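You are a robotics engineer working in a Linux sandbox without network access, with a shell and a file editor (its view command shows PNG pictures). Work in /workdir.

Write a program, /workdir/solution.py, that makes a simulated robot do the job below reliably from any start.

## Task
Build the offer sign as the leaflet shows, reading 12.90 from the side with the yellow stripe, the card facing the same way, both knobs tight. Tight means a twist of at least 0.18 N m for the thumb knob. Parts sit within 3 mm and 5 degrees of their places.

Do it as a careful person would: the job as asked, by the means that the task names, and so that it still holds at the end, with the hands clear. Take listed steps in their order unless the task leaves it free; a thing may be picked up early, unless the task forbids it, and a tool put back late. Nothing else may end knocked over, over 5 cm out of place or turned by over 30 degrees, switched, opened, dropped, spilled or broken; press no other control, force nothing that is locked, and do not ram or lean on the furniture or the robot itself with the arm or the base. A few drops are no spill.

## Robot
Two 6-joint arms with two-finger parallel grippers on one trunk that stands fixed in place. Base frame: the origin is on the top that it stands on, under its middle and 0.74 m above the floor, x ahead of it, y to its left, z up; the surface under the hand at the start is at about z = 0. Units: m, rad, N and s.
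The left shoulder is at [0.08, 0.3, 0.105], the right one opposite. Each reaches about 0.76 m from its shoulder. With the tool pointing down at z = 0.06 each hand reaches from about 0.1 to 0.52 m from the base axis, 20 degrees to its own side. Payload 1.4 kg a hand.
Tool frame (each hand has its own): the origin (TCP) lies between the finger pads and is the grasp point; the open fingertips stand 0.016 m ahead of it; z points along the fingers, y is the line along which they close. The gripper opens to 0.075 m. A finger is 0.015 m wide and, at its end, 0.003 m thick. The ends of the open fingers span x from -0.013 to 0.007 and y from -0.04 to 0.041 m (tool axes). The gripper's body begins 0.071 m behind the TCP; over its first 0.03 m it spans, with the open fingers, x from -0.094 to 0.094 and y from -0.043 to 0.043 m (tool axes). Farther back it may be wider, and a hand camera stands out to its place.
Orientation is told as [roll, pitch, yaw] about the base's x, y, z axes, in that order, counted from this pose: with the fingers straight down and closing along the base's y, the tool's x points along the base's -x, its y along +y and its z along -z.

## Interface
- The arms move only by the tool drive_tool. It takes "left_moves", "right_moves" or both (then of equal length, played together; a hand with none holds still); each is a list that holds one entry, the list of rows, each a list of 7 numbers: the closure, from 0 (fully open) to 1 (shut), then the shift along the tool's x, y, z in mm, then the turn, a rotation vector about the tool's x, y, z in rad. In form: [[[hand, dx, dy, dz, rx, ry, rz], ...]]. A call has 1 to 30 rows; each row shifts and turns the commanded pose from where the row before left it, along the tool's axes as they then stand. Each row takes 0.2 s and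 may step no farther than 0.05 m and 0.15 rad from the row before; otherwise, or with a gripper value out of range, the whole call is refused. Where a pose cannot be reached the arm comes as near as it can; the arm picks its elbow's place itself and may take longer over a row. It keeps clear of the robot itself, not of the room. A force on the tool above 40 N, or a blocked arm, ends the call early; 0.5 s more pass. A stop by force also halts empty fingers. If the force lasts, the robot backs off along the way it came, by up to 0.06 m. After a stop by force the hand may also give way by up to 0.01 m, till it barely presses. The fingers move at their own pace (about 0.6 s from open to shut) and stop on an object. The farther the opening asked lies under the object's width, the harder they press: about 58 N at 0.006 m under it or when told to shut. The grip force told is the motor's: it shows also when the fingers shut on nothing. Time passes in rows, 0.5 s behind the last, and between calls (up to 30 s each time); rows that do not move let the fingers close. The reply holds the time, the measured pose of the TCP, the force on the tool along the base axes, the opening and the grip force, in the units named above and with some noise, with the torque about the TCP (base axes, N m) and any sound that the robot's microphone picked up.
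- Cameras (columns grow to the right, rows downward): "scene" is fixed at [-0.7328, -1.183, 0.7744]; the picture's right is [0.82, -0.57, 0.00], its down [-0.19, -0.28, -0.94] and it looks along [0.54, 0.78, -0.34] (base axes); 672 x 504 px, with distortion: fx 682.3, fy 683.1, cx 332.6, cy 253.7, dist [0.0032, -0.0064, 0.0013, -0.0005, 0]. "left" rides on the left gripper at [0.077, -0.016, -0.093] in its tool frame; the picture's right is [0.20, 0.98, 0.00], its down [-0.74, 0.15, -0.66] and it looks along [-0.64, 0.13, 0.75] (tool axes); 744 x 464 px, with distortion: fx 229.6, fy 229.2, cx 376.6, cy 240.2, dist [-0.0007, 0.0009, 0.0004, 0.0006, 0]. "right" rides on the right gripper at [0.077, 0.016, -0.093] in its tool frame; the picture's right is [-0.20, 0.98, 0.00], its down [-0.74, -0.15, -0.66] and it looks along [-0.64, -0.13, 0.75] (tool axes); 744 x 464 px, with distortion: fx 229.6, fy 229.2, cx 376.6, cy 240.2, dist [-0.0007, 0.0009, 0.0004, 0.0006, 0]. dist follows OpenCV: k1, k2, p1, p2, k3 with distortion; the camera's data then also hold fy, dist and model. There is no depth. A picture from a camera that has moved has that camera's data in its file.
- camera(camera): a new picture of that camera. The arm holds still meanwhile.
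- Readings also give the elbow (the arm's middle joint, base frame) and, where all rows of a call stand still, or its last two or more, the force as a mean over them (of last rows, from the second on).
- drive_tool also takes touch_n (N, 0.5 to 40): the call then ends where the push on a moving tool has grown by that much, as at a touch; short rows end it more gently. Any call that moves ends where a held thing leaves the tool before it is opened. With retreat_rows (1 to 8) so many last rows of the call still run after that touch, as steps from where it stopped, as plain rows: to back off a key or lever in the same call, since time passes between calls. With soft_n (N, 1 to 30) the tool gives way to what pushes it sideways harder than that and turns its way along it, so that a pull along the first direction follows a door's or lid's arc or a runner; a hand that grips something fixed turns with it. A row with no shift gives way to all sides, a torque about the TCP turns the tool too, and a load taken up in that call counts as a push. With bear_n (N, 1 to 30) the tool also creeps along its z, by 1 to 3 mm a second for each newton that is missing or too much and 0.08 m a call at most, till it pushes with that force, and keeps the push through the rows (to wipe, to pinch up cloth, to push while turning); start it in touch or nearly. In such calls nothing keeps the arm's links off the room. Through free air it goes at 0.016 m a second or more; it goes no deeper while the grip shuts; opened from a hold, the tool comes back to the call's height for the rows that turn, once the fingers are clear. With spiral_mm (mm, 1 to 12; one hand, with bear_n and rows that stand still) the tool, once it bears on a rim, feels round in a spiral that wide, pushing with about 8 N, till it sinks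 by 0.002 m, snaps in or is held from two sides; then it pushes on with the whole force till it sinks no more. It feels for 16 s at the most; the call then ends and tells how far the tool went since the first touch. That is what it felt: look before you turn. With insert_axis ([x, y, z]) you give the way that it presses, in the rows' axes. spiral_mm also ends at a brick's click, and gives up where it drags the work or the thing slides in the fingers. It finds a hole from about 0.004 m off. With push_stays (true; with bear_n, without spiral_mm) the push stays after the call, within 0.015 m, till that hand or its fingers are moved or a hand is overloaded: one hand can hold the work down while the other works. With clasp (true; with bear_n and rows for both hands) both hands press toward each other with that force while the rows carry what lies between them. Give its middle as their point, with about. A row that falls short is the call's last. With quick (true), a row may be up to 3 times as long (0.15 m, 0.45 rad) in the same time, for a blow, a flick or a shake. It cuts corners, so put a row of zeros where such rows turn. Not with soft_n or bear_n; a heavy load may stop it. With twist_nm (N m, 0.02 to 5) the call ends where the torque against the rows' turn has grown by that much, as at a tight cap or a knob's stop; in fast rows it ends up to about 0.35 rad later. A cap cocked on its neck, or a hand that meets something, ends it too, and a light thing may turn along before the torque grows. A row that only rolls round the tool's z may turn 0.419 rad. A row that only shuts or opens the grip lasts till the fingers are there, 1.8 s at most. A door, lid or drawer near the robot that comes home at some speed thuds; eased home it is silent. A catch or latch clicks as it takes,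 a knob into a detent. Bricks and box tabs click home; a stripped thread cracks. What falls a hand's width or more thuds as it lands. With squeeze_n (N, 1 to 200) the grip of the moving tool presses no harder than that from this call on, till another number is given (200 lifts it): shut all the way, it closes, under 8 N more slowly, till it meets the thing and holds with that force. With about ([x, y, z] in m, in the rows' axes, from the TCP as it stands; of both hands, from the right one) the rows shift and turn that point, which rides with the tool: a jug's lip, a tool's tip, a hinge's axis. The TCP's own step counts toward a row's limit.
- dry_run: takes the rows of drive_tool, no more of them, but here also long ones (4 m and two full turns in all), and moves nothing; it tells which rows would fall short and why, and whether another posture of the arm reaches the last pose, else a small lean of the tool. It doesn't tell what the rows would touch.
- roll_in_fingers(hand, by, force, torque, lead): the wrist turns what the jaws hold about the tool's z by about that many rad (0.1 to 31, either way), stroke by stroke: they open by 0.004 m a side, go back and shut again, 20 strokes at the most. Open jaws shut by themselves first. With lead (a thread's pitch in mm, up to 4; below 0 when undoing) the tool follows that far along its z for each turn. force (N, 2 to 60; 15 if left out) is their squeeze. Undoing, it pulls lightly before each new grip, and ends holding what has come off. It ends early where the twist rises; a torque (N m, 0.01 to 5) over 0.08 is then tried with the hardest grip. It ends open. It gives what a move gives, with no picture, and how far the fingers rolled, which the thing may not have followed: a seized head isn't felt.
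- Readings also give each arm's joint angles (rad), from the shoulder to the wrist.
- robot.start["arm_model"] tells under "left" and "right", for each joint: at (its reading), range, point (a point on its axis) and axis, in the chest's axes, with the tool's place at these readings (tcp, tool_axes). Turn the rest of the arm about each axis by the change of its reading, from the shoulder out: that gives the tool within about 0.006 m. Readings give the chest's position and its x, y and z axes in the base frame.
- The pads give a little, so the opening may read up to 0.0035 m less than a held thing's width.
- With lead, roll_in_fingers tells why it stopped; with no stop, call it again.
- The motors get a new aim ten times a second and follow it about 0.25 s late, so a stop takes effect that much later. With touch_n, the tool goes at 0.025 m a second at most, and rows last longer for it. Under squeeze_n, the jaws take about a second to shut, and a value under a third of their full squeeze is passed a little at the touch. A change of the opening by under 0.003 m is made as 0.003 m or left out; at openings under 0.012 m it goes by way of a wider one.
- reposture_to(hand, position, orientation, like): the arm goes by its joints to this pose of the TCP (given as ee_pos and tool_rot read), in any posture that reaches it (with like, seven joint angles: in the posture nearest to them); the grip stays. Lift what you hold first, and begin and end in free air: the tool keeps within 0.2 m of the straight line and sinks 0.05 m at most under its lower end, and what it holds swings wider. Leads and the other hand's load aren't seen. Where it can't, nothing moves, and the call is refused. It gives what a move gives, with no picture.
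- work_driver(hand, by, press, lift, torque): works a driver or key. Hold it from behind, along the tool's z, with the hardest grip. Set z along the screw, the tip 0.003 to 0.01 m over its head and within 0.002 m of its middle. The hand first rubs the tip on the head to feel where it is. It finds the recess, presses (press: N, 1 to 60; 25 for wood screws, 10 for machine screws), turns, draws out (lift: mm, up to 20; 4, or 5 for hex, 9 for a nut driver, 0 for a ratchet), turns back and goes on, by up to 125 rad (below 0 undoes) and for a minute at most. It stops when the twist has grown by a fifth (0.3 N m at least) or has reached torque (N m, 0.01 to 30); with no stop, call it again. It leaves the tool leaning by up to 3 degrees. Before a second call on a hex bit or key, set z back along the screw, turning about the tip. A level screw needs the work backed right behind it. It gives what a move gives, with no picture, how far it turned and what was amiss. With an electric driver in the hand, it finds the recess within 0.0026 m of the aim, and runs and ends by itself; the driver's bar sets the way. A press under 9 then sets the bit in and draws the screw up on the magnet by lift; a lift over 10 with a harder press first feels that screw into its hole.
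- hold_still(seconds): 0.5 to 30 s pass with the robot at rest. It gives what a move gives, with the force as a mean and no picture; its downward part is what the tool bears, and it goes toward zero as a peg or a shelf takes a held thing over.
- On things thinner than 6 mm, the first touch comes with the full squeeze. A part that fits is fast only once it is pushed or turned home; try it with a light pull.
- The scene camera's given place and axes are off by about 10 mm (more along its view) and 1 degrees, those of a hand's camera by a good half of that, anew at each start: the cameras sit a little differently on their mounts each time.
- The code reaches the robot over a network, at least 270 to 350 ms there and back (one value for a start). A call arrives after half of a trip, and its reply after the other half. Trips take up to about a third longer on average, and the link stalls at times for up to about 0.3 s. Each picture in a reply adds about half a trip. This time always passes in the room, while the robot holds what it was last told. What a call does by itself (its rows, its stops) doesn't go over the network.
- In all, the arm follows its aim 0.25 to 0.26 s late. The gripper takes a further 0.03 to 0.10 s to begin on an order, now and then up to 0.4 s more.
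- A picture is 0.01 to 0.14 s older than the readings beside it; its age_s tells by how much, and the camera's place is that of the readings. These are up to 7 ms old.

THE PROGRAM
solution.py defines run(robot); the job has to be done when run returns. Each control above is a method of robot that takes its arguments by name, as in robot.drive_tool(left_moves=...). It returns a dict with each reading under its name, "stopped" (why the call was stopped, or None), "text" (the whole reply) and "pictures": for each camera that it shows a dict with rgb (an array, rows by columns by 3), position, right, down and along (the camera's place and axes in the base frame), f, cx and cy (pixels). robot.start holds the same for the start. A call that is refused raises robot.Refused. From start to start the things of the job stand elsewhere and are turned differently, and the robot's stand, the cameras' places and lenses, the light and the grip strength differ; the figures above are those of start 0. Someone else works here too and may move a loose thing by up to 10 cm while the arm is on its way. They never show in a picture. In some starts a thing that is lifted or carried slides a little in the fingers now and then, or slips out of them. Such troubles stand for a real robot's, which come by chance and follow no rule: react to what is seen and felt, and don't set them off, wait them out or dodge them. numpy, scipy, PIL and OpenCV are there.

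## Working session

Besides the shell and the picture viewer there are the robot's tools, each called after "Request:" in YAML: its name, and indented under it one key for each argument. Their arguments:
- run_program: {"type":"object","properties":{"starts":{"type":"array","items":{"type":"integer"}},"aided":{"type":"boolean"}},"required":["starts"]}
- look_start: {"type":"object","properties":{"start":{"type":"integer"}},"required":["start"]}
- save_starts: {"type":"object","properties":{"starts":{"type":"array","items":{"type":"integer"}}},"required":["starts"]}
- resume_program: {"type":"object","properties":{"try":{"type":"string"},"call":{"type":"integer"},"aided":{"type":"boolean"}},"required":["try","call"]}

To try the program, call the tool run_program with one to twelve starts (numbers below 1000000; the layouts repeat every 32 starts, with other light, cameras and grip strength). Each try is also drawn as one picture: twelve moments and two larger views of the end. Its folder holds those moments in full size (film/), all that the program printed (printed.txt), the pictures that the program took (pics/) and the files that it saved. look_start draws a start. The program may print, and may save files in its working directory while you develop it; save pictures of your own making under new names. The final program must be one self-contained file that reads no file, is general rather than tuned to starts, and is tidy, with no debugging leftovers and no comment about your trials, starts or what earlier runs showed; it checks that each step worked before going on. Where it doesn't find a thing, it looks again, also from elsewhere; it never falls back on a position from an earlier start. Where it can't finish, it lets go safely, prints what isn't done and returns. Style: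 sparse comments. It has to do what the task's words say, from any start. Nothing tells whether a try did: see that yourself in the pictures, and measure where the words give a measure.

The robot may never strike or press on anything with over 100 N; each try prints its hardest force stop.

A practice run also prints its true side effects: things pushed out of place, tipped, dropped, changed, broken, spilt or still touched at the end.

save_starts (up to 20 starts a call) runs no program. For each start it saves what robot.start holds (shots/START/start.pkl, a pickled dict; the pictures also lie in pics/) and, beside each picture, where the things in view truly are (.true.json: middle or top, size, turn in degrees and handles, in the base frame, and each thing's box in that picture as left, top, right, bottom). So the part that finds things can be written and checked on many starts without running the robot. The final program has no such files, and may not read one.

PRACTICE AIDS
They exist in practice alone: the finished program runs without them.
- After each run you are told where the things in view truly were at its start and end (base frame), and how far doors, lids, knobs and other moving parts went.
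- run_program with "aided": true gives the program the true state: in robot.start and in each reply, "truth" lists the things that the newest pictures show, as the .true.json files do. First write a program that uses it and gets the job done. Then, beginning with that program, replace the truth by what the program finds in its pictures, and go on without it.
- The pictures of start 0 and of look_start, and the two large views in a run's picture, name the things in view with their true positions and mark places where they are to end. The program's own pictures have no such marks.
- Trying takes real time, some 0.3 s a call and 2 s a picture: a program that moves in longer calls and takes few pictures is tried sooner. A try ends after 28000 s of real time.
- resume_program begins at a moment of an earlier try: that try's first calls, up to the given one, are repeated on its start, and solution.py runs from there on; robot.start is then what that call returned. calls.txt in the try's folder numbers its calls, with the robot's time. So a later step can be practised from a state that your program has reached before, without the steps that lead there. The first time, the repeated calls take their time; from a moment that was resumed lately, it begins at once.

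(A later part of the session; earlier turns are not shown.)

```bash
cd /workdir; cat src/m_handle.py src/n_seats.py src/i_drive.py
```

```text
# ---------------------------------------------------------------- picking up and putting down

IN_HAND = np.array([1.5, 0.3, 1.5, 10, 30, 10]) * 1e-3
SLIDING = np.array([6, 0.3, 6, 15, 130, 15]) * 1e-3
SEATED = np.array([1, 0.7, 1, 10, 5, 10]) * 1e-3
UNSEATED = np.array([2, 2, 4, 40, 25, 25]) * 1e-3
PUSHED = np.array([5, 5, 1, 40, 40, 25]) * 1e-3
PADS = frame(TIP)
WIGGLES = 0.002, 0.0035, 0.005


def foot_points(shape):
    return grid([-0.5, 0.5], [0], [-0.5]) * shape.size


class Handler(Grasper):
    """Takes parts up and brings them to their seats, guided by the cameras."""

    def __init__(self, robot):
        super().__init__(robot)
        self.built, self.trusted, self.unread = set(), set(), set()
        self.tried, self.lost, self.taken_from = [], [], None

    def stand_off(self, arm, T, lift):
        """A posture that keeps the tool by about lift above T."""
        inward = unit((arm.home - pos(T)) * [1, 1, 0])
        ways = np.array([EZ, EZ + 0.5 * inward, EZ + inward, 0.6 * EZ, 0.6 * EZ + inward, 0.3 * EZ])
        q = arm.solve(shifted(T, lift * ways))
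        q = q[within_limits(q)]
        q = q[self.clearance(arm, q, arm.gap, self.obstacles([arm.held]), self.load_of(arm)) > 0.015]
        return q[0] if len(q) else arm.solve(T)

    def loose_things(self):
        return [thing for thing in self.known() if not thing.arm and thing.T[2, 3] < LYING
                and thing not in (self.base, self.leaflet, *self.built, *self.stowed)]

    def check_table(self, arm, target):
        """Look whether the target, and the loose things about it, are still in their places."""
        loose = [thing for thing in self.loose_things()
                 if norm(pos(thing.T) - pos(target.T)) < 0.13 + thing.shape.size[0] / 2]
        picture = self.snap(arm)
        self.take_in(picture, skip=loose)
        shares = {thing: self.locate(thing, [picture], thing.scatter(ON_TABLE)) for thing in loose}
        note("check", [min(shares[thing], default=-1) for thing in sorted(loose, key=lambda t: t is not target)], target)
        for thing in loose:
            if min(shares[thing], default=1) < (0.35 if thing is target else 0.2) and thing not in self.trusted:
                raise Astray(thing)

    def approach(self, arm, thing, grasp):
        """Bring the open fingers around a thing, looking at it on the way."""
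        def entry():
            T = self.way_out(arm, thing, thing.T, thing.T @ grasp, arm.gap)
            if T is None:
                raise Trouble(f"no way in to the {thing.name}")
            return T

        self.go(arm, self.stand_off(arm, entry(), max(0.075 - apply(entry(), TIP)[2], 0.03)))
        self.check_table(arm, thing)
        self.go(arm, arm.solve(entry()))
        self.check_table(arm, thing)
        start = arm.tool()
        self.drive.line(arm, thing.T @ grasp, push=0)
        if norm(pos(arm.tool()) - pos(thing.T @ grasp)) > 0.011:
            self.drive.line(arm, start, push=0)
            raise Trouble(f"the hand does not get to the {thing.name}")

    def pinch(self, arm, thing, grasp, width):
        """Shut the fingers on the thing between them; False, with the hand drawn back, if they miss it."""
        self.look(arm)
        note("at", None, thing)
        for tolerance in (0.0012, 0.003):
            self.drive.settle(arm, thing.pose() @ grasp, TIP[None], tolerance, tries=3)
            note("residual", apply(inv(thing.pose() @ grasp), apply(arm.tool(), TIP)) - TIP, None)
        self.drive.grip(arm, 0, 30 if thing in (self.card, *self.tiles) else 200)
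        note("gap", arm.gap, None)
        if not max(width - 0.005, width / 3) < arm.gap < width + 0.003:
            self.drive.grip(arm, max(width, arm.gap) + OPENING)
            self.withdraw(arm, thing)
            return False
        slip = between(PADS, inv(arm.tool()) @ thing.pose() @ grasp @ PADS) * [1, 0, 1, 0, 1, 0]
        self.put(thing, nudged(PADS, slip) @ inv(grasp @ PADS), IN_HAND, arm, TIP)
        arm.held, arm.held_gap = thing, arm.gap
        return True

    def fetch(self, thing, plan):
        arm = plan.arm
        self.tried.append((arm, thing.T @ plan.grasp))
        self.park(self.other(arm))
        self.drive.grip(arm, plan.width + OPENING)
        self.approach(arm, thing, plan.grasp)
        self.taken_from, lift = thing.T, self.lift_for(arm, thing)
        if not self.pinch(arm, thing, plan.grasp, plan.width):
            raise Astray(thing)
        self.stowed = [each for each in self.stowed if each is not thing]
        self.drive.line(arm, shifted(arm.tool(), lift))
        self.look(arm)
        note("lifted", None, thing)

    def hand_over(self, arm, meeting):
        """Hold a thing out, let the other hand take it, and draw back."""
        thing, taker = arm.held, self.other(arm)
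        self.go(arm, self.drive.reach(arm, [meeting.place() @ inv(thing.T)])[0])
        self.drive.grip(taker, meeting.width + OPENING)
        self.look_with_both(arm, thing)
        self.go(taker, self.drive.reach(taker, [thing.pose() @ meeting.grasp @ BACKING[-1]])[0])
        for backing in BACKING[[2, 0]]:
            self.look_with_both(arm, thing)
            self.drive.line(taker, thing.pose() @ meeting.grasp @ backing, push=0)
        if not self.pinch(taker, thing, meeting.grasp, meeting.width):
            raise Trouble(f"the {taker.name} hand misses the {thing.name}")
        arm.held = None
        self.drive.grip(arm, arm.gap + OPENING)
        self.drive.line(arm, arm.tool() @ BACKING[-1])
        self.park(arm)

    def watch(self, arm, seat):
        """Bring the other arm's camera to where it sees the held thing meet its seat, across this arm's view."""
        thing, watcher = arm.held, self.other(arm)
        corners = grid([-0.5, 0, 0.5], [-0.5, 0.5], [-0.5, 0, 0.5]) * (thing.shape.size + 0.004)
        points = np.vstack([apply(thing.pose(), corners), *apply(seat.poses()[[0, 1]], corners[::3] + 0.004 * EZ)])
        own_ray = unit(pos(arm.tool() @ arm.lens()) - points.mean(0))

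        def merit(shown, rays, q):
            ray = rays.mean(1)
            return (3.5 * shown.mean(1) * ramp(norm(ray), 0.75, 0.2) * (0.3 + 0.7 * norm(np.cross(unit(ray), own_ray)))
                    * ramp(unit(ray)[:, 2], 1.2, 0.7) * ramp(pos(watcher.tool(q))[:, 2], 0.04, 0.16))

        centres, radii = arm.balls(self.drive.reach(arm, seat.poses()[[0, -1]] @ inv(thing.T)), FULL_GAP)
        taboo = [(frame(centre), np.full(3, radius))
                 for balls in centres for centre, radius in zip(balls, radii) if radius > 0.015]
        q, worth = self.viewpoint(watcher, points, merit, [thing], taboo)
        note("watch", worth, None)
        if worth > 0.3:
            self.visit(watcher, q)

    def look_with_both(self, arm, thing):
        """Measure a thing that is held, or has just been let go, with both cameras. Gives the shares that they find."""
        keep(self, arm, thing)
        pictures = [self.snap(each) for each in (self.other(arm), arm)]
        pictures = [picture for picture in pictures if agreement(self.take_in(picture, skip=[thing])) > 0.45]
        if thing.arm:
            self.loosen(thing, thing.scatter(IN_HAND / 2, TIP))
        shares = self.locate(thing, pictures, thing.scatter(SLIDING, TIP) if thing.arm else thing.scatter(UNSEATED))
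        note("both", shares, thing)
        return shares

    def align(self, arm, seat):
        thing = arm.held
        points = foot_points(thing.shape)
        for _ in range(4):
            self.look_with_both(arm, thing)
            T = seat.poses()[0]
            if norm((apply(thing.pose(), points) - apply(T, points)) * [1, 1, 0.3]).max() < 0.0009:
                break
            self.drive.settle(arm, T @ inv(thing.T), apply(thing.T, points), 0.0007)

    def above(self, arm, T):
        """How far the held thing's foot is above where it would be at T."""
        points = foot_points(arm.held.shape)
        return (apply(arm.held.pose(), points) - apply(T, points))[:, 2].mean()

    def wiggle(self, arm, T, radius, depth=0.004):
        """Circle the held thing about its place, bearing down lightly, so that it drops in where it fits."""
        thing = arm.held
        level = shifted(T, (self.above(arm, T) - depth) * EZ)
        angles = np.arange(29) * np.pi / 4 + RNG.uniform(0, 2 * np.pi)
        size = np.interp(np.arange(29), [0, 20, 24, 28], [0.2, 1, 1, 0]) * radius
        moves = np.zeros((29, 6))
        moves[:, :3] = size[:, None] * rot(2, angles)[..., 0] * [0.5 if thing in self.tiles else 1, 1, 1] @ axes(T).T
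        moves[:, 5] = size * np.sin(0.37 * angles) * min(1 / thing.shape.size[0], 12)
        self.drive.follow(arm, self.drive.reach(arm, nudged(level, moves) @ inv(thing.T)), push=0, rest=1)

    def work_in(self, arm, T):
        """Wiggle the held thing down to T, in wider circles while it does not sink, and against its drift."""
        lowest, misses, drift = self.above(arm, T), 0, np.zeros(3)
        while self.above(arm, T) > 0.003:
            if misses == len(WIGGLES):
                raise Trouble(f"the {arm.held.name} does not go in")
            drift = np.clip(drift + (pos(arm.held.pose()) - pos(T)) * [0.5, 0.5, 0], -0.003, 0.003)
            self.wiggle(arm, shifted(T, -drift), WIGGLES[misses])
            note(" wiggled", self.above(arm, T), arm.held)
            misses += 1
            if self.above(arm, T) < lowest - 0.0015:
                lowest, misses = self.above(arm, T), 0

    def lower(self, arm, seat):
        thing = arm.held
        for k in range(1, len(seat.path)):
            T = seat.poses()[k]
            self.drive.line(arm, shifted(T, -0.002 * EZ * (seat.path[k, 2] == 0)) @ inv(thing.T), 0.002, push=0)
            if seat.path[k, 0] != seat.path[k - 1, 0] and seat.path[k, 2] > 0:
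                self.drive.settle(arm, T @ inv(thing.T), apply(thing.T, foot_points(thing.shape)), 0.0012, tries=3)
            note("down %.3f" % seat.path[k][2], self.above(arm, T), thing)
            self.work_in(arm, T)

    def back_out(self, arm, seat):
        """Lift the held thing straight off a seat that it is on, and draw it out sideways if it comes in so."""
        way, offset = pos(seat.poses()[[0, -1]]) - pos(arm.held.pose())
        for step in (max(way[2], 0) * EZ, way * [1, 1, 0] * (seat.path[0, 1] != 0)):
            if norm(offset[:2]) < 0.02 and norm(step) > 0.002:
                self.drive.line(arm, shifted(arm.tool(), step), 0.003, push=0)

    def withdraw(self, arm, thing):
        T = self.way_out(arm, thing, thing.pose(), arm.tool(), arm.gap, alone=False)
        self.drive.line(arm, shifted(arm.tool(), -0.025 * arm.tool()[:3, 2]) if T is None else T)

    def unhand(self, arm, T, spread=ON_TABLE):
        self.put(arm.held, T, spread)
        arm.held = None

    def release(self, arm, T, spread):
        thing = arm.held
        self.unhand(arm, T, spread)
        self.drive.grip(arm, arm.gap + OPENING + 0.002)
        self.withdraw(arm, thing)

    def insert(self, arm, seat):
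        """Put the held thing into its seat, let go, and see that it has stayed there."""
        thing = arm.held
        self.back_out(arm, seat)
        self.go(arm, self.stand_off(arm, seat.poses()[0] @ inv(thing.T), 0.025))
        self.watch(arm, seat)
        self.look_with_both(arm, thing)
        self.go(arm, self.drive.reach(arm, [seat.poses()[0] @ inv(thing.T)])[0])
        self.align(arm, seat)
        self.lower(arm, seat)
        along = apply(inv(seat.place()), pos(thing.pose())) * EX if thing in self.tiles else np.zeros(3)
        self.release(arm, seat.place() @ frame(along), SEATED)
        for tile in self.built.intersection(self.tiles) if thing in self.tiles else ():
            self.loosen(tile, np.outer(*2 * [np.r_[0.0015 * tile.T[:3, 0], 0, 0, 0]]))
        shares = self.look_with_both(arm, thing) or [0]
        if max(shares) < 0.72 and np.mean(shares) < (0.45 if thing in self.knobs else 0.55):
            raise Astray(thing)

    def set_down(self, arm, seat):
        thing = arm.held
        self.go(arm, self.stand_off(arm, seat.poses()[0] @ inv(thing.T), 0.02))
        self.watch(arm, seat)
        self.look_with_both(arm, thing)
        self.go(arm, self.drive.reach(arm, [seat.poses()[0] @ inv(thing.T)])[0])
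        self.drive.line(arm, shifted(seat.poses()[-1], -0.002 * EZ) @ inv(thing.T), 0.003, push=0)
        self.release(arm, seat.place(), ON_TABLE)
        self.check_table(arm, thing)
# ---------------------------------------------------------------- where the parts go

TILE_PLACES = dict(zip(PRICE, np.array([-63.5, -30, -3.5, 23.5, 60.5]) * MM))
FEET = {POST: 0.014, TILE_RAIL: 0.04, CARD_RAIL: 0.094, CARD: 0.105, TOP_RAIL: 0.162, KNOB: 0.179}
FEET.update(dict.fromkeys(TILES.values(), 0.048))
SHOULDER, STUD_TOP, KNOB_HOME = 0.162, 0.184, 0.184


def place(shape, x=0, yaw=0):
    """A part's place in the frame of the base."""
    return frame((x, 0, FEET[shape] + (shape.size[2] - BASE.size[2]) / 2), rot(2, yaw))


def rises(*heights):
    return np.outer(heights, EZ)


def post_seats(base, x):
    return [Seat(base, place(POST, x, yaw), rises(0.03, 0.015, 0)) for yaw in np.arange(4) * QUARTER]


def rail_seats(base, shape, drops):
    heights = np.r_[STUD_TOP + np.array([0.007, -0.007]), SHOULDER - np.arange(0.007, 0.2, 0.025)]
    heights -= FEET[shape]
    return [Seat(base, place(shape, 0, yaw), rises(*heights[heights > drop + 0.004], drop), 25 * drop)
            for yaw in (0, np.pi) for drop in drops]


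def tile_seats(rail, mark):
    """A tile comes in clear of its inner neighbour, from above or from a side, and closes up to it.

    The outer ones push the row together.
    """
    shape, x = TILES[mark], TILE_PLACES[mark]
    clear, push = 0.006 * np.sign(x) * (mark != "."), -0.0015 * np.sign(x) * (mark in "10")
    local, end = inv(place(TILE_RAIL)) @ place(shape, x), [(clear, 0, 0.01), (push, 0, 0.01), (push / 2, 0, 0)]
    return [Seat(rail, local, [(clear, 0, 0.056), *end]),
            *(Seat(rail, local, [(clear, y, 0.014), (clear, y / 2, 0.014), *end], 0.7) for y in (-0.034, 0.034))]


def card_seats(rail):
    return [Seat(rail, inv(place(CARD_RAIL)) @ place(CARD), rises(0.014, 0))]


def knob_seats(base, x):
    return [Seat(base, place(KNOB, x, yaw), rises(0.012, 0)) for yaw in np.arange(12) * np.pi / 6]


def holder_seats(holder, shape):
    return [Seat(holder, frame(spot, rot(2, yaw)), rises(0.03, 0.015, 0)) for spot in IN_HOLDER.get(shape, ())
            for yaw in np.arange(0, 4, 1 if shape is POST else 2) * QUARTER]
# ---------------------------------------------------------------- driving

def rows_through(q):
    poses = chain(q)[2]
    steps = inv(poses[:-1]) @ poses[1:]
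    return np.c_[pos(steps) / MM, log_rot(axes(steps))]


class Driver:
    """Sends joint paths as rows, leading each joint by the lag that its friction causes."""

    def __init__(self, robot, arms):
        self.robot, self.arms, self.reply = robot, arms, None
        self.take(robot.hold_still(seconds=1.5))
        self.tool_from_camera = {arm: inv(camera_told(robot.camera(camera=arm.name)["pictures"][arm.name]))
                                 @ pose_told(self.reply, arm.name) for arm in arms}

    def take(self, reply):
        self.reply = reply
        for arm in self.arms:
            arm.read(reply)
        return reply

    def picture(self, arm):
        shot = self.robot.camera(camera=arm.name)["pictures"][arm.name]
        arm.read_pose(camera_told(shot) @ self.tool_from_camera[arm])
        return Picture(arm, self.arms, shot)

    def anchor(self, arm, aim):
        """Rows only add to the commanded pose, and one that falls short offsets it; this sets it outright."""
        for q in (aim, arm.q):
            T = shifted(chain(q)[2], arm.home)
            like = np.insert(q * [-arm.side, 1, 1, 1, arm.side, arm.side] + [0, 0, 0, 0, np.pi / 2, 0], 2, 0)
            angles = Rotation.from_matrix(axes(T) @ DOWN).as_euler("xyz")
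            with suppress(self.robot.Refused):
                self.take(self.robot.reposture_to(hand=arm.name, position=pos(T).tolist(),
                                                  orientation=angles.tolist(), like=like.tolist()))
                break
        arm.aim, arm.goal, arm.lean = q.copy(), arm.q.copy(), np.zeros(6)

    def send(self, arm, aims, rest=2, **options):
        path = [arm.aim]
        for aim in np.clip([*aims] + [aims[-1]] * rest, LOW + 0.004, HIGH - 0.004):
            for count in itertools.count(1):
                rows = rows_through(np.linspace(path[-1], aim, count + 1))
                if norm(rows[:, :3]).max() < 49 and norm(rows[:, 3:]).max() < 0.148:
                    break
            path += list(np.linspace(path[-1], aim, count + 1)[1:])
        path, later = np.array(path[:31]), path[31:]
        rows = np.c_[np.full(len(path) - 1, arm.closure), rows_through(path)].round(9)
        self.command(arm, moves=[rows.tolist()], **options)
        arm.aim = path[-1]
        if "out of reach" in self.reply["text"]:
            self.anchor(arm, arm.q)
        if later:
            self.send(arm, later, 0, **options)

    def command(self, arm, moves, **options):
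        try:
            stopped = self.take(self.robot.drive_tool(**{arm.name + "_moves": moves}, **options))["stopped"]
        except self.robot.Refused as refusal:
            stopped = refusal
        if stopped or arm.has_lost():
            self.anchor(arm, arm.q)
            raise Astray(arm.held) if arm.has_lost() else Trouble(f"the {arm.name} arm stopped: {stopped}")

    def allows(self, arm, q):
        """Whether the robot's guard against touching its own body lets an arm take a posture."""
        rows = np.c_[np.zeros(12), rows_through(np.linspace(arm.aim, q, 13))].round(9)
        with suppress(self.robot.Refused):
            text = self.robot.dry_run(**{arm.name + "_moves": [rows.tolist()]})["text"]
            return not ("robot's body" in text and "no clear posture" in text)
        return True

    def follow(self, arm, goals, push=None, rest=2, **options):
        """Take the joints through goals. With push, a lead for their aims, the hand is meant to touch."""
        aims, start, end = [], arm.q, goals[-1]
        busy = abs(np.array(goals) - start).max(0) > 0.0015
        for goal in goals:
            step = goal - arm.goal
            arm.lean = busy * np.where(abs(step) > 1e-4, np.sign(step), arm.lean)
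            arm.way = np.clip(arm.way + busy * step / 0.002, -1, 1)
            aims.append(self.neutral(arm, goal) + arm.lean * arm.lag)
            arm.goal = goal
        self.send(arm, np.array(aims) + (0 if push is None else push), rest, **options)
        beyond = chain(arm.q)[2][2, 3] < chain(end)[2][2, 3]
        if push is None or beyond and not np.any(push):
            miss = np.clip(end - arm.q, -0.012, 0.012) * abs(arm.lean) * (abs(arm.q - start) > 0.002)
            arm.bias = np.clip(arm.bias + 0.4 * miss, -0.02, 0.02)
            arm.lag = np.clip(arm.lag + 0.25 * miss * arm.lean, 0.5 * FRICTION_LAG, 1.8 * FRICTION_LAG)
        arm.goal = arm.q.copy()

    def travel(self, arm, corners):
        if abs(corners[-1] - arm.q).max() > 0.5:
            self.anchor(arm, arm.q)
        goals, last = [], arm.goal
        for corner in corners:
            poses = chain(np.linspace(last, corner, 9))[2]
            steps = between(poses[:-1], poses[1:])
            count = 3 + int(8 * max(norm(steps[:, :3]).max() / 0.04, norm(steps[:, 3:]).max() / 0.13))
            pace = np.minimum(np.minimum(np.arange(count), np.arange(count)[::-1]) * 0.45 + 0.25, 1)
            goals += list(last + (corner - last) * (pace.cumsum() / pace.sum())[:, None])
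            last = corner
        self.follow(arm, goals)

    def rise(self, arm):
        """Straight up from wherever the hand is, pitching it only as far as the wrist needs."""
        T = chain(arm.q)[2]
        pitches = exp_rot(np.arange(0, 1.2, 0.03)[:, None] * -chain(arm.q)[1][1])
        goals = []
        for lift in np.arange(0.02, max(0.245 - T[2, 3], 0.03), 0.02):
            q = joint_angles(frame(pos(T) + lift * EZ, pitches @ axes(T)))
            goals += list(q[within_limits(q)][:1])
        self.anchor(arm, goals[0] if goals else arm.q)
        if goals:
            self.follow(arm, goals)

    def reach(self, arm, poses):
        """Joint goals that take the tool through poses."""
        way = np.clip(arm.way + (arm.solve(poses[-1], arm.way) - arm.q) / 0.002, -1, 1)
        goals = arm.solve(np.array(poses), way)
        if not within_limits(goals, -0.01).all():
            raise Trouble(f"out of the {arm.name} arm's reach")
        return goals

    def line(self, arm, T, pace=0.004, push=None, **options):
        """Straight to T, at so many metres a row."""
        start = arm.tool()
        step = between(start, T)
        count = int(max(norm(step[:3]), norm(step[3:]) / 8) / pace) + 2
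        self.follow(arm, self.reach(arm, nudged(start, step * np.linspace(0, 1, count + 1)[1:, None])), push, **options)

    def lead(self, arm, q, force, point):
        """How far the aims must lead for the hand to push with force at a point of the tool's frame."""
        return arm.jacobian(q).T @ np.r_[force, np.cross(apply(arm.tool(q), point), force)] / STIFFNESS

    def neutral(self, arm, q):
        """The aim that would hold the arm at q if its joints had no friction."""
        return q + arm.bias + (self.lead(arm, q, arm.held.shape.weight * EZ, pos(arm.held.T)) if arm.held else 0)

    def settle(self, arm, T, points, tolerance, tries=6):
        """Jog sticking joints with short pulses till points of the tool lie as they would at T."""
        extra = np.full(6, 0.005)
        for _ in range(tries):
            if norm(apply(arm.tool(), points) - apply(T, points)).max() < tolerance:
                return True
            goal, start = self.reach(arm, [T])[0], arm.q
            way = np.sign(goal - start) * (abs(goal - start) > [0.001, 0.001, 0.001, 0.0015, 0.0015, 0.002])
            self.send(arm, self.neutral(arm, goal) + np.outer([1, 0], way * (arm.lag + extra)), rest=1)
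            share = (arm.q - start) * way / np.maximum(abs(goal - start), 1e-4)
            extra += abs(way) * np.select([share < 0.3, share > 1.6], [0.003, -0.003], 0)
            arm.way = np.clip(arm.way + (arm.q - start) / 0.002, -1, 1)
            arm.goal, arm.lean = arm.q.copy(), np.zeros(6)
        return False

    def grip(self, arm, gap, squeeze=200):
        arm.closure, arm.lean = float(np.clip(1 - gap / FULL_GAP, 0, 1)), np.zeros(6)
        self.send(arm, [self.neutral(arm, arm.q)], rest=4 if gap else 8, squeeze_n=squeeze)
        arm.goal = arm.q.copy()
```

```bash
cd /workdir; cat src/g_sight.py src/j2_read.py; cat dev/off.py dev/common.py
```

```text
# ---------------------------------------------------------------- finding things

def agreement(shares):
    """How well a picture bears out what is believed; 1 where it shows too little to tell."""
    shares = [share for share in shares.values() if share is not None]
    return np.mean(shares) if len(shares) > 2 else 1


class Sight(Belief):
    """Finds things in pictures and feeds what it measures to the filter."""

    def boxes(self, skip=()):
        return FIXTURES + [box for thing in self.known() if thing not in skip for box in thing.boxes()]

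    def open_view(self, picture, skip=()):
        """1 where neither the robot nor a known thing is in the picture."""
        view, cube = picture.free.copy(), grid(*3 * [np.linspace(-1, 1, 9)])
        bodies = [apply(T, cube * (half + 0.001)) for T, half in self.boxes(skip)]
        bodies += [ball[:3] + 1.1 * ball[3] * unit(cube[::7]) for ball in picture.balls]
        for points in map(partial(apply, inv(picture.pose())), bodies):
            points = points[points[:, 2] > 0.02 + abs(points[:, :2]).max(1) / 4]
            if len(points):
                cv2.fillConvexPoly(view, cv2.convexHull(picture.pixels(points).round().astype(np.int32)), 0)
        return view

    def fit(self, picture, thing, cov, tries=2):
        """The best fit of a thing within cov of where it is expected; None if it is hidden."""
        prior, boxes = thing.pose(), self.boxes([thing])
        outline = Outline(picture, thing.shape, prior, boxes)
        if len(outline.points) < 10 or outline.shown < 0.2:
            return None
        fits, moves = [outline.refine(edge_search([outline], prior, cov), prior, cov)], outline.project(prior)[2]
        if norm(moves @ root(cov)).max() < 5 or thing.shape.colour == METAL:
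            return fits[0]
        view, precision = self.open_view(picture, [thing]), np.linalg.inv(cov + 1e-12 * np.eye(6))
        near = np.linalg.inv(precision + moves.T @ moves / len(moves) / 2.5 ** 2)

        def score(poses):
            match, shown = colour_match(picture, thing.shape, poses, view)
            steps = between(prior, poses)
            return match * ramp(shown, 0, 0.4) - 0.004 * (steps @ precision * steps).sum(1)

        for _ in range(tries):
            scatter = RNG.normal(size=(600, 6)) * RNG.uniform(0, 1.3, (600, 1)) @ root(cov).T
            T = climb(score, nudged(prior, scatter), root(cov), (0.4, 0.25, 0.15, 0.1, 0.06))[0]
            outline = Outline(picture, thing.shape, T, boxes)
            if len(outline.points) >= 10 and outline.shown >= 0.2:
                fits.append(outline.refine(edge_search([outline], T, near), prior, cov))
        return max(fits, key=lambda fit: fit.support)

    def track(self, picture, thing, need=0.55):
        """Measure a thing where it is expected. Gives the share of its edges found, None if it is hidden."""
        J = self.seen_from(picture, thing)
        cov = J @ self.cov @ J.T
        fit = self.fit(picture, thing, cov)
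        if fit is None:
            return None
        surprise = fit.pull @ np.linalg.pinv(fit.information + fit.information @ cov @ fit.information, 1e-9) @ fit.pull
        support = fit.support * (surprise < 40)
        if support >= need:
            self.correct(J, fit.information, fit.pull)
        return support

    def take_in(self, picture, things=None, skip=()):
        """Measure things where they are expected; if few show there, allow that the arm has given way more than usual."""
        self.wander(picture.arm, picture.q)
        things, drift = [thing for thing in things or self.known() if thing not in skip], picture.arm.slots[DRIFT]
        before = self.snapshot()
        shares = {thing: self.track(picture, thing) for thing in things}
        if agreement(shares) < 0.62:
            first = self.snapshot()
            self.restore(before)
            self.cov[drift, drift] += (5 * CAL_SPREAD[DRIFT]) ** 2
            again = {thing: self.track(picture, thing, need=0.65) for thing in things}
            if agreement(again) > agreement(shares) + 0.1:
                return again
            self.restore(first)
        return shares

    def locate(self, thing, pictures, slack):
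        """Measure a thing that may have jumped within slack. Gives the shares of the pictures that show it.

        A jump counts only if it explains all pictures together clearly better.
        """
        def score(shares):
            return np.mean([0.5 if share is None else share for share in shares])

        before = self.snapshot()
        shares = [self.track(picture, thing) for picture in pictures]
        best = score(shares) + 0.15, shares, self.snapshot()
        for order in itertools.permutations(pictures) if min(score([share]) for share in shares) < 0.7 else ():
            self.restore(before)
            self.loosen(thing, slack)
            for picture in order:
                self.track(picture, thing, need=0.62)
            shares = [fit and fit.support for fit in (self.fit(picture, thing, SNUG) for picture in pictures)]
            if score(shares) > max(best[0], 0.58):
                best = score(shares), shares, self.snapshot()
        self.restore(best[2])
        return [share for share in best[1] if share is not None]

    def learn_lens(self, picture):
        """Find where the camera sits from a picture of the open fingers against a blurred room."""
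        arm, fingers = picture.arm, self.add("fingers", open_fingers(picture.arm.side))
        self.put(fingers, np.eye(4), np.zeros(6), arm)
        picture.free = np.ones_like(picture.free)
        guesses = np.outer(np.arange(-0.036, 0.05, 0.005), np.r_[arm.lens()[:3, 2], 0, 0, 0])

        def support(guess, need=np.inf):
            arm.cal[LENS] = guess
            return self.track(picture, fingers, need=need) or 0

        shares = np.convolve([support(guess) for guess in guesses], [0.5, 1, 0.5], "same")
        tries = itertools.product((0.85, 0.75, 0.65), range(4), guesses[np.argsort(-shares)[:3]])
        found = any(support(guess, need) >= need for need, _, guess in tries)
        self.things.remove(fingers)
        if not found:
            raise Failure(f"the {arm.name} camera does not show its fingers")

    def from_above(self, shape, pictures, views, height, centre, radius, cell):
        """The shape's colour on a level plane, as all pictures show it together."""
        steps = np.arange(-radius, radius, cell)
        points = np.stack(np.broadcast_arrays(centre[0] + steps[:, None], centre[1] + steps, height), -1)
        total, weights = np.zeros((2, len(steps), len(steps)), np.float32)
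        for picture, view in zip(pictures, views):
            seen = apply(inv(picture.pose()), points)
            u = picture.pixels(seen)
            weight = picture.lookup(view, u) / norm(seen) ** 3
            total += weight * picture.tint(shape.colour, u)
            weights += weight
        return points, total / (weights + 0.5), (weights > 0).astype(np.float32)

    def polish(self, shape, poses, pictures, views):
        """The pose near the given ones that the pictures' colours bear out best, and its score."""
        merit = [colour_match(picture, shape, poses, view)[1].mean()
                 / norm(pos(picture.pose()) - pos(poses).mean(0)) for picture, view in zip(pictures, views)]
        chosen = np.argsort(merit)[::-1][:5]

        def score(poses):
            fits, shown = np.moveaxis([colour_match(pictures[k], shape, poses, views[k]) for k in chosen], 1, 0)
            return (fits * shown).sum(0) / (shown.sum(0) + 0.15)

        step = np.diag([0.005, 0.005, 0, 0, 0, min(0.008 / shape.size.max(), 0.2)])
        return climb(score, poses, step, (1.5, 1, 0.5, 0.3), keep=6)

    def hunt(self, shape, pictures, allowed, centre, radius, turns=UPRIGHT, tries=6):
        """Poses on the table at which the pictures show a shape, with their scores."""
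        views, cell, seeds = [self.open_view(picture) for picture in pictures], 0.004, []
        for rest in shape.resting(turns):
            size = abs(axes(rest)) @ shape.size
            points, plan, covered = self.from_above(shape, pictures, views, 0.7 * size[2], centre, radius, cell)
            yaws = np.arange(0, np.pi, 0.09 if size.max() > 0.1 else 0.4)
            responses = np.array([footprint_response(plan, covered, size, yaw, cell) for yaw in yaws])
            best = responses.max(0) * allowed(points)
            peaks = np.argwhere((best > 0.1) & (best == cv2.dilate(best, np.ones((9, 9), np.uint8))))
            seeds += [(best[i, j], frame(points[i, j] * [1, 1, 0], rot(2, yaws[responses[:, i, j].argmax()])) @ rest)
                      for i, j in peaks]
        spins = rot(2, np.arange(0, 2 * np.pi, np.pi if shape.size.max() > 0.1 else np.pi / 8))
        return [self.polish(shape, frame(pos(seed), spins @ axes(seed)), pictures, views)
                for _, seed in sorted(seeds, key=lambda seed: -seed[0])[:tries]]

    def nearest_views(self, T, pictures, count):
        """The pictures that show a place from nearest."""
        def merit(picture):
            return in_sight(picture, apply(T, 0.01 * np.eye(3)), FIXTURES).mean() / norm(pos(picture.pose()) - pos(T))
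        return sorted(pictures, key=merit, reverse=True)[:count]

    def sharpen(self, shape, T, pictures):
        """The pose on the table near T at which the edges fit several pictures at once."""
        for spread in (0.007, 0.0025):
            outlines = [Outline(picture, shape, T, self.boxes()) for picture in self.nearest_views(T, pictures, 6)]
            outlines = [outline for outline in outlines if len(outline.points) >= 10]
            if outlines:
                T = edge_search(outlines, T, np.diag([spread, spread, 0, 0, 0, min(spread / shape.size.max(), 0.1)]) ** 2)
        return T

    def support(self, thing, T, pictures, spread=FOUND):
        """The share of a thing's edges that the pictures would show if it stood at T."""
        self.put(thing, T, spread)
        shares = [self.track(picture, thing, need=np.inf) for picture in self.nearest_views(T, pictures, 4)]
        thing.T = None
        return np.mean([share for share in shares if share is not None] or 0)

    def settle_on(self, thing, T, pictures, spread=FOUND):
        self.put(thing, T, spread)
        for picture in self.nearest_views(T, pictures, 6):
            self.take_in(picture, [thing])

    def find_base(self, picture):
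        """The base by its yellow stripe, in one picture of a camera whose place is only roughly known."""
        count, labels = cv2.connectedComponents(((picture.colours[YELLOW] > 20) * picture.free).astype(np.uint8))
        best = None, 0
        for label in range(1, count):
            spots = picture.on_plane(np.argwhere(labels == label)[:, ::-1], 0.015)[:, :2]
            if len(spots) < 80 or not np.isfinite(spots).all() or spots[:, 0].mean() > 0.47:
                continue
            middle = spots.mean(0)
            spread, directions = np.linalg.eigh(np.cov(spots.T))
            width, length = np.sqrt(12 * spread)
            if 0.09 < length < 0.15 and 0.01 < width < 0.026:
                yaws = np.arctan2(*directions[::-1, 1]) + np.array([0, np.pi])
                poses = frame(np.r_[middle, 0], rot(2, yaws)) @ frame((0, 0.035, 0.018))
                hit = climb(lambda T: np.prod(colour_match(picture, BASE, T, picture.free), 0), poses,
                            np.diag([0.005, 0.005, 0.008, 0.03, 0.03, 0.04]), (1, 1, 0.6, 0.35, 0.2))
                if hit[1] > best[1] and abs(wrap(yaw_of(hit[0]) + QUARTER)) < 1.4:
                    best = hit
        return best


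def footprint_response(plan, covered, size, yaw, cell):
    """How much a rectangle at each place of a plan stands out from the strip around it."""
    half = int(norm(size[:2]) / 2 / cell) + 5
    steps = np.arange(-half, half + 1) * cell
    local = abs(np.stack(np.broadcast_arrays(steps[:, None], steps), -1) @ rot(2, yaw)[:2, :2])
    outside = (local - size[:2] / 2).max(-1)
    means = []
    for region in (outside < 0, (outside > 0.004) & (outside < 0.014)):
        kernel = (region / region.sum()).astype(np.float32)
        share = cv2.filter2D(covered, -1, kernel)
        means.append(cv2.filter2D(plan, -1, kernel) / np.maximum(share, 0.05))
    return (means[0] - means[1]) * ramp(share, 0.2, 0.6)


class Calibration:
    """Sightings of the base, each fitted by itself, from which both arms are worked out at once."""

    def __init__(self, sight, base):
        self.sight, self.base, self.sightings = sight, base, []
        self.prior, self.moved = sight.cov.copy(), np.zeros(len(sight.cov))

    def add(self, picture):
        J = self.sight.seen_from(picture, self.base)
        fits = [self.sight.fit(picture, self.base, J @ cov @ J.T, 3) for cov in (self.prior, self.sight.cov)]
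        fit = max(filter(None, fits), key=lambda fit: fit.support, default=None)
        if fit is None or fit.support < 0.5:
            return False
        camera = twists(axes(picture.pose()), np.zeros(3))
        noise = np.linalg.inv(camera.T @ fit.information @ camera + 10 * np.eye(6))
        self.sightings.append((picture, inv(picture.pose()) @ fit.T, noise))
        return picture in self.solve()

    def solve(self):
        """Least squares, leaving out sightings that the others contradict. Gives the pictures kept."""
        kept, rounds = list(self.sightings), 0
        drift = np.concatenate([arm.slots[DRIFT] for arm in self.sight.arms])
        while rounds < 3:
            H = np.array([self.sight.seen_from(picture, self.base) for picture, _, _ in kept])
            cameras = [twists(axes(picture.pose()), np.zeros(3)) for picture, _, _ in kept]
            noises = [camera @ noise @ camera.T + J * self.prior[drift, drift] @ J.T
                      for camera, (_, _, noise), J in zip(cameras, kept, H[..., drift])]
            H[..., drift] = 0
            H = np.vstack(H)
            misses = np.concatenate([between(self.base.T, picture.pose() @ T) for picture, T, _ in kept])
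            precision = np.linalg.inv(H @ self.prior @ H.T + block_diag(*noises))
            pulls = precision @ (misses + H @ self.moved)
            self.sight.shift(self.prior @ H.T @ pulls - self.moved)
            self.moved, rounds = self.prior @ H.T @ pulls, rounds + 1
            oddness = [pulls[k] @ np.linalg.solve(precision[np.ix_(k, k)], pulls[k])
                       for k in np.arange(len(H)).reshape(-1, 6)]
            if rounds > 1 and max(oddness) > 35 and len(kept) > 1:
                del kept[np.argmax(oddness)]
                rounds = 1
        self.sight.cov = self.prior - self.prior @ H.T @ precision @ H @ self.prior
        return [picture for picture, _, _ in kept]
# ---------------------------------------------------------------- reading the tiles

def oval(x, z, half_width, half_height):
    return rot(2, np.arange(17) * np.pi / 8)[:, :2, 0] * (half_width, half_height) + (x, z)
< truncated lines 269-318 >
...""The poses that look the same as a tile's own but for the print."""
        turns = rot(2, np.arange(0, 4, 1 if tile.shape is TILES["."] else 2) * QUARTER)
        return tile.T @ frame(R=turns if upright else np.concatenate([turns, turns @ rot(1, np.pi)]))

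    def doubts(self, tile, poses):
        reach, boxes = (5 if tile.shape is TILES["."] else 12), self.boxes([tile])
        return np.array([sum(misfits(picture, T, reach, boxes) for picture in self.pictures) for T in poses])

    def look_at_fronts(self, poses, used):
        """Take a picture of as many of these tiles' fronts as can be; False if none can be shown."""
        points, fronts = apply(poses, -0.007 * EY), -poses[:, :3, 1]

        def merit(shown, rays, q):
            area = (unit(rays) * fronts).sum(-1) * (0.23 / np.maximum(norm(rays), 0.15)) ** 2
            fresh = np.prod([ramp(norm(q - other), 0.1, 0.6) for other in used], 0)
            return fresh * (shown * ramp(area, 0.12, 0.6)).sum(1)

        used.append(self.best_view(points + 0.003 * fronts, merit))
        return used[-1] is not None

    def read_tiles(self):
        """Give each tile its mark and turn it the right way round, with closer looks where needed."""
        tiles, used = [tile for tile in self.tiles if tile.T is not None], []
        while True:
            poses = [self.facings(tile) for tile in tiles]
            doubts = [self.doubts(tile, ways) + 4 * ((tile.shape is TILES["."]) != (np.array([*MARKS]) == "."))
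                      for tile, ways in zip(tiles, poses)]
            costs = np.array([doubt.min(0) for doubt in doubts])
            pairs, sure, unread = list(zip(*linear_sum_assignment(costs))), {}, []
            for i, k in pairs:
                rival = costs + 1e3 * np.outer(np.arange(len(tiles)) == i, np.arange(len(MARKS)) == k)
                lead = rival[linear_sum_assignment(rival)].sum() - costs[linear_sum_assignment(costs)].sum()
                sure[MARKS[k]] = min(lead, np.diff(np.sort(doubts[i][:, k]))[0])
                if min(sure[MARKS[k]], -costs[i, k]) < 3:
                    unread += list(poses[i][doubts[i].min(1) < 2.5])
            done = all(min(sure[MARKS[k]], -costs[i, k]) >= 3 for i, k in pairs if MARKS[k] in PRICE)
            note("read " + " ".join("%s:%.1f" % x for x in sure.items()), len(unread), None)
            if done or not unread or len(used) >= 10 or not self.look_at_fronts(np.array(unread), used):
                break
        if min(sure.get(mark, 0) for mark in PRICE) < 1.5:
            raise Failure("the tiles can't all be read")
        for i, k in pairs:
            tiles[i].name, tiles[i].shape = "tile " + MARKS[k], TILES[MARKS[k]]
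            self.settle_on(tiles[i], poses[i][doubts[i][:, k].argmin()], self.pictures)

    def read_again(self, tile):
        """Turn a tile that has been moved the right way round; False if its print can't be seen."""
        used, k = [], MARKS.index(tile.name[-1])
        while True:
            poses = self.facings(tile, upright=False)
            doubts = self.doubts(tile, poses)[:, k] * (0.88 + 0.12 * poses[:, 2, 2]) - 1.5 * poses[:, 2, 2]
            sure = doubts.min() < -3 and np.diff(np.sort(doubts))[0] > 2
            if sure or len(used) >= 4 or not self.look_at_fronts(poses[doubts <= max(doubts.min(), 2.5)], used):
                tile.T = poses[doubts.argmin()]
                return sure
import sys;sys.path.insert(0,'/workdir/tools');sys.path.insert(0,'/workdir/dev')
import build;build.load(['/workdir/dev/common.py'])
from sol import *
import sol,pickle,time,glob
from mont import mont
def draw(p,items,k=1,boxes=[],flip=True):
    im=cv2.resize(np.ascontiguousarray(p.rgb[...,::-1].astype(np.uint8)),None,fx=k,fy=k,interpolation=cv2.INTER_CUBIC)
    for shape,T in items:
        o=Outline(p,shape,T,boxes)
        if not len(o.points): continue
        u,n,J=o.project(T);d,w=o.nearest_edges(u,n,2)
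        for ui,di,wi in zip(u,d,w):
            x,y=np.round((ui+.5)*k-.5).astype(int);c=(255,0,0) if wi==0 else (0,255,0) if abs(di)<.8 else (255,0,255)
            if k>1: cv2.circle(im,(int(x),int(y)),1,c,-1)
            else: im[y:y+2,x:x+2]=c
    return im[::-1,::-1].copy() if flip else im
def cmap(p):
    pal=np.array([(255,0,0),(255,255,255),(0,0,255),(0,255,255),(0,255,0),(0,100,200),(0,0,0)],np.float32)
    return (np.clip(np.moveaxis(p.colours,0,-1).astype(np.float32).clip(0,40)/40@pal,0,255)*(.3+.7*p.free[...,None])).astype(np.uint8)[::-1,::-1].copy()
def crop(p,point,size=60,k=5,items=[],gamma=1):
    u=p.pixels(apply(inv(p.pose()),point));im=draw(p,items,k,flip=False)
    im=cv2.getRectSubPix(im,(size*k,size*k),tuple(((u+.5)*k).tolist()))[::-1,::-1].copy()
    return (255*(im/255.)**gamma).astype(np.uint8)
def latest(s,name='survey.pkl'): return sorted(glob.glob(f'/workdir/runs/*_start{s}/{name}'))[-1]
def lines(p,items,k,point,size):
    """zoomed crop with thin model edges"""
    u0=p.pixels(apply(inv(p.pose()),point));M=np.array([[k,0,size*k/2-k*u0[0]],[0,k,size*k/2-k*u0[1]]])
    im=cv2.warpAffine(np.ascontiguousarray(p.rgb[...,::-1]),M,(size*k,size*k),flags=cv2.INTER_CUBIC)
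    for shape,T in items:
        o=Outline(p,shape,T,[])
        if len(o.points):
            for u in o.project(T)[0]: cv2.circle(im,tuple(np.round((M@np.r_[u,1])*4).astype(int).tolist()),5,(0,255,0) if shape is not BASE else (255,0,255),-1,cv2.LINE_AA,2)
    return im[::-1,::-1].copy()
def sheet(ims,n,name='a'):
    ims=list(ims)
    while len(ims)%n: ims.append(ims[0]*0)
    cv2.imwrite(f'/workdir/view/{name}.png',np.vstack([np.hstack(ims[k:k+n]) for k in range(0,len(ims),n)]))
SH={'base':BASE,'holder':HOLDER,'card':CARD,'post':POST,'knob':KNOB,'tile rail':TILE_RAIL,'card rail':CARD_RAIL,'top rail':TOP_RAIL,'leaflet':LEAFLET}
def true_items(job):
    G=job.base.T@inv(tpose([t for t in job.truth if t['name']=='sign base'][0]));out=[]
    for t in job.truth:
        n=tname(t['name']);T=G@tpose(t)
        if n=='tile': out.append((TILES[MARK[t['name'].split()[1]]],T))
        elif n=='leaflet': out.append((LEAFLET,T@frame((0,-0.0295,0),LEAFLET_LEAN)))
        elif n in SH: out.append((SH[n],T))
    return out
sol.Dev=sol.Reader
import json
def load_pic(job,d,n,gap=0.075):
    arm=job.arms[n.endswith('right')];s=json.load(open(f'/workdir/runs/{d}/pics/{n}.json'));s['rgb']=cv2.imread(f'/workdir/runs/{d}/pics/{n}.png')[...,::-1].copy()
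    arm.q=joint_angles(shifted(camera_told(s)@job.drive.tool_from_camera[arm],-arm.home));arm.gap=gap;arm.way=np.zeros(6)
    return Picture(arm,job.arms,s)
import os
def pic_names(d):
    """call number -> picture name"""
    calls=[int(l.split()[0]) for l in open(f'/workdir/runs/{d}/calls.txt') if l.split() and l.split()[0].isdigit() and l.split()[-1]=='camera']
    pics=sorted([f[:-4] for f in os.listdir(f'/workdir/runs/{d}/pics') if f.endswith('png') and not f.startswith('000')],key=lambda f:int(f.split('_')[0]))
    return dict(zip(calls,pics[-len(calls):]))
def raw(d,call): 
    return cv2.imread(f'/workdir/runs/{d}/pics/{pic_names(d)[call]}.png')[::-1,::-1].copy()
def looks(run):
    f=open(f'/workdir/runs/{run}/looks.pkl','rb');out={}
    while True:
        try: j=Upk(f).load()
        except EOFError: return out
        out[j.call]=j
def tightest(j,arm,tool,gap,skip,n=3):
    q=arm.solve(tool[None]);c,r=arm.balls(q,gap);out=[]
    for t in j.known():
        if t in skip: continue
        g=gaps_to_boxes(c,r,t.boxes())[0];k=g.argmin()
        if g[k]<.02: out.append((round(g[k]*1000,1),t.name,r1(apply(inv(tool),c[0,k])),round(r[k]*1000,1)))
    return sorted(out)[:n]
import pickle, time, io, os, sys, traceback
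NAMES={'sign base':'base','post holder':'holder','sign post':'post','offer card':'card','thumb knob':'knob','offer sign leaflet':'leaflet'}
def tname(n): return NAMES.get(n,'tile' if n.endswith('tile') else n)
class Rec:
    """counts calls, keeps the truth"""
    def __init__(self, robot):
        self._r=robot; self.start=robot.start; self.Refused=robot.Refused; self.n=0; self.log=[]; self.truth={}; self.last=robot.start
        self._t(robot.start)
    def _t(self,r):
        for t in r.get('truth') or []:
            for k in [k for k,o in self.truth.items() if k[0]==t['name'] and (t['name'] not in('sign post','thumb knob') or np.linalg.norm(np.subtract(o['centre'],t['centre']))<0.02)]: del self.truth[k]
            self.truth[(t['name'],tuple(t['centre']))]=t
        if r.get('truth') is not None: self.now=r['truth']
    def __getattr__(self,n):
        f=getattr(self._r,n)
        def g(**kw):
            try: r=f(**kw)
            except self.Refused as e:
                print('REFUSED',n,e);raise
            self.n+=1;self._t(r)
            if r.get('clock',0)>LIMIT[0]: LIMIT[0]+=300;raise RuntimeError('dev time limit')
            if n!='camera': self.last=r
            if r.get('stopped'): print('STOP',self.n,r['stopped'])
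            odd=[l for l in r.get('text','').split('\n') if any(w in l for w in('reach','sound','hear','short','clear of'))]
            if odd: say('ODD',self.n,odd)
            return r
        return g
def shapes():
    out={k:v for k,v in globals().items() if isinstance(v,Shape)};out.update({'T'+k:v for k,v in TILES.items()});return out
class Pk(pickle.Pickler):
    def persistent_id(self,o):
        if isinstance(o,Shape): return ('shape',[k for k,v in shapes().items() if v is o][0])
        if isinstance(o,Rec): return ('robot',0)
        if isinstance(o,type) and globals().get(o.__name__) is o and o.__module__==Shape.__module__: return ('cls',o.__name__)
        return None
class Upk(pickle.Unpickler):
    robot=None
    def persistent_load(self,p): return shapes()[p[1]] if p[0]=='shape' else globals()[p[1]] if p[0]=='cls' else self.robot
def dump(job,name,keep=None):
    j=copy.copy(job);j.pools={}
    def slim(p):
        p=copy.copy(p)
        for k in('colours','free','window'): p.__dict__.pop(k,None)
        return p
    j.pictures=[slim(p) for p in (job.pictures if keep is None else job.pictures[-keep:])];j.windows={a:slim(p) for a,p in job.windows.items()}
    j.truth=list(job.drive.robot.truth.values());j.call=job.drive.robot.n
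    with open(name,'wb') as f: Pk(f).dump(j)
def restore(name,robot=None):
    u=Upk(open(name,'rb'));u.robot=robot;j=u.load();j.pools={a:posture_pool(a) for a in j.arms}
    if robot is not None: robot.n=j.call;j.drive.take(robot.start)
    return j
def tpose(t): return frame(t['centre'],rot(2,np.radians(t['yaw'])))
def same(x,t):
    n=tname(t['name'])
    return x.name==n or n=='tile' and len(x.name)==6 and x.name[:5]=='tile '
def compare(job,truth):
    tb=[t for t in truth if t['name']=='sign base'][0];G=tpose(tb)@inv(job.base.T);out=[]
    for t in truth:
        c=[x for x in job.things if same(x,t)]
        if not c: continue
        c=[x for x in c if x.T is not None]
        if not c: out.append((t['name'],None));continue
        x=min(c,key=lambda x:norm(pos(G@x.pose())-t['centre']));P=G@x.pose()
        out.append((t['name'],(pos(P)-t['centre'])/MM,np.degrees(wrap(yaw_of(P)-np.radians(t['yaw']))),x))
    return out
def faults(job,truth):
    bad=[]
    for n,e,*r in compare(job,truth):
        if e is None or norm(e)>(4 if 'leaf' not in n else 45): bad.append((n,None if e is None else np.round(e).tolist()))
        elif tname(n)=='tile' and len(r[1].name)==6 and MARK[n.split()[1]] in PRICE and (r[1].name[-1]!=MARK[n.split()[1]] or abs(r[0])>12): bad.append((n,r[1].name,round(r[0])))
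        elif tname(n)=='card' and abs(r[0])>12: bad.append((n,round(r[0])))
    return bad
LIMIT=[4000];LOOKS=[];JOB=[None];TILT=[0];LOG=[None]
def say(*a):
    if LOG[0] is None: LOG[0]=open('log.txt','w')
    print(*a,file=LOG[0],flush=True)
def r1(v,k=1000): return np.round(np.asarray(v,float)*k,1).tolist()
def truth_of(job,thing):
    """true pose (yaw only) in the belief's frame, from the newest reply that listed it"""
    rob=job.drive.robot;tr=list(rob.truth.values());tb=[t for t in tr if t['name']=='sign base']
    if not tb: return None
    G=job.base.T@inv(tpose(tb[0]));P=thing.pose()
    c=[t for t in getattr(rob,'now',[]) if same(thing,t)]
    if not c: return None
    t=min(c,key=lambda t:norm(pos(G@tpose(t))-pos(P)));T=G@tpose(t);TILT[0]=t.get('tilt')
    return T if norm(pos(T)-pos(P))<0.05 else None
def note(what,val,thing):
    job=JOB[0]
    if job is None: return print(what,val)
    s='%4d %s %s'%(job.drive.robot.n,what,np.round(val,4) if val is not None else None)
    if thing is not None and thing.T is not None:
        B=inv(job.base.T);P=B@thing.pose();T=truth_of(job,thing)
        s+=' %s bel %s tilt %s yaw %.1f'%(thing.name,r1(pos(P)+[0,0,.018]),r1(P[:2,2]),np.degrees(yaw_of(P)))
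        if T is not None: s+=' err %s %.1f t%s'%(r1(pos(P)-pos(B@T)),np.degrees(wrap(yaw_of(P)-yaw_of(B@T),QUARTER)),TILT[0])
        if T is not None and thing.arm: s+=' hand %s'%r1(apply(inv(thing.arm.tool()),pos(T)))
    if what=='both': LOOKS.append((job.drive.robot.n,truth_of(job,thing),TILT[0]));pickle.dump(LOOKS,open('truths.pkl','wb'))
    say(s)
def resume(path,robot,cls):
    robot=Rec(robot);job=restore(path,robot);job.__class__=cls;JOB[0]=job
    for t in job.truth: robot.truth[(t['name'],tuple(t['centre']))]=t
    return robot,job
def fix_gauge(job):
    job.correct(np.eye(len(job.cov))[job.base.slots],1e10*np.eye(6),np.zeros(6))
MARK=dict(one='1',two='2',nine='9',zero='0',three='3',six='6',point='.')
def true_tiles(job):
    tr=list(job.drive.robot.truth.values());G=job.base.T@inv(tpose([t for t in tr if t['name']=='sign base'][0]));out={}
    for t in tr:
        if tname(t['name'])=='tile':
            m=MARK[t['name'].split()[1]];T=G@tpose(t);x=min(job.tiles,key=lambda x:norm(pos(x.T)-pos(T)));x.shape=TILES[m];job.put(x,T);out[m]=x
    return out
def install(job,thing,seats):
    for _ in range(4):
        plan=job.plan(thing,seats);arm,seat=plan.arm,plan.seat;t=seat.poses()[-1]@plan.grasp
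        say('PLAN',thing.name,arm.name,round(plan.cost,2),'w',plan.width,'final',seat.final,'tilt',int(np.degrees(np.arccos(-t[2,2]))*np.sign(t[2,0]+1e-9)),r1(apply(plan.grasp,TIP)))
        job.fetch(thing,plan)
        if seat.final:
            job.hover(arm,seat);job.lower(arm,seat);job.release(arm,seat.bearer.T@seat.local);note('watched',job.look(job.other(arm))[thing],thing);return
        job.go(arm,arm.solve(seat.poses()[0]@inv(thing.T)));note('over',job.look(arm)[thing],thing)
        job.drive.line(arm,shifted(seat.poses()[-1],-0.002*EZ)@inv(thing.T),push=0);note('set',None,thing)
        job.release(arm,seat.poses()[-1]);job.put(thing,seat.poses()[-1]);note('again',job.look(arm)[thing],thing)
def keep(job,arm,thing):
    """state before a look with both cameras, for offline tests"""
    if JOB[0] is None or not hasattr(job.drive.robot,'n'): return
    j=copy.copy(job);j.pools={};j.pictures=[];j.windows={};j.call=job.drive.robot.n;j.truth=list(job.drive.robot.truth.values());j.focus=arm,thing
    with open('looks.pkl','ab') as f: Pk(f).dump(j)
```

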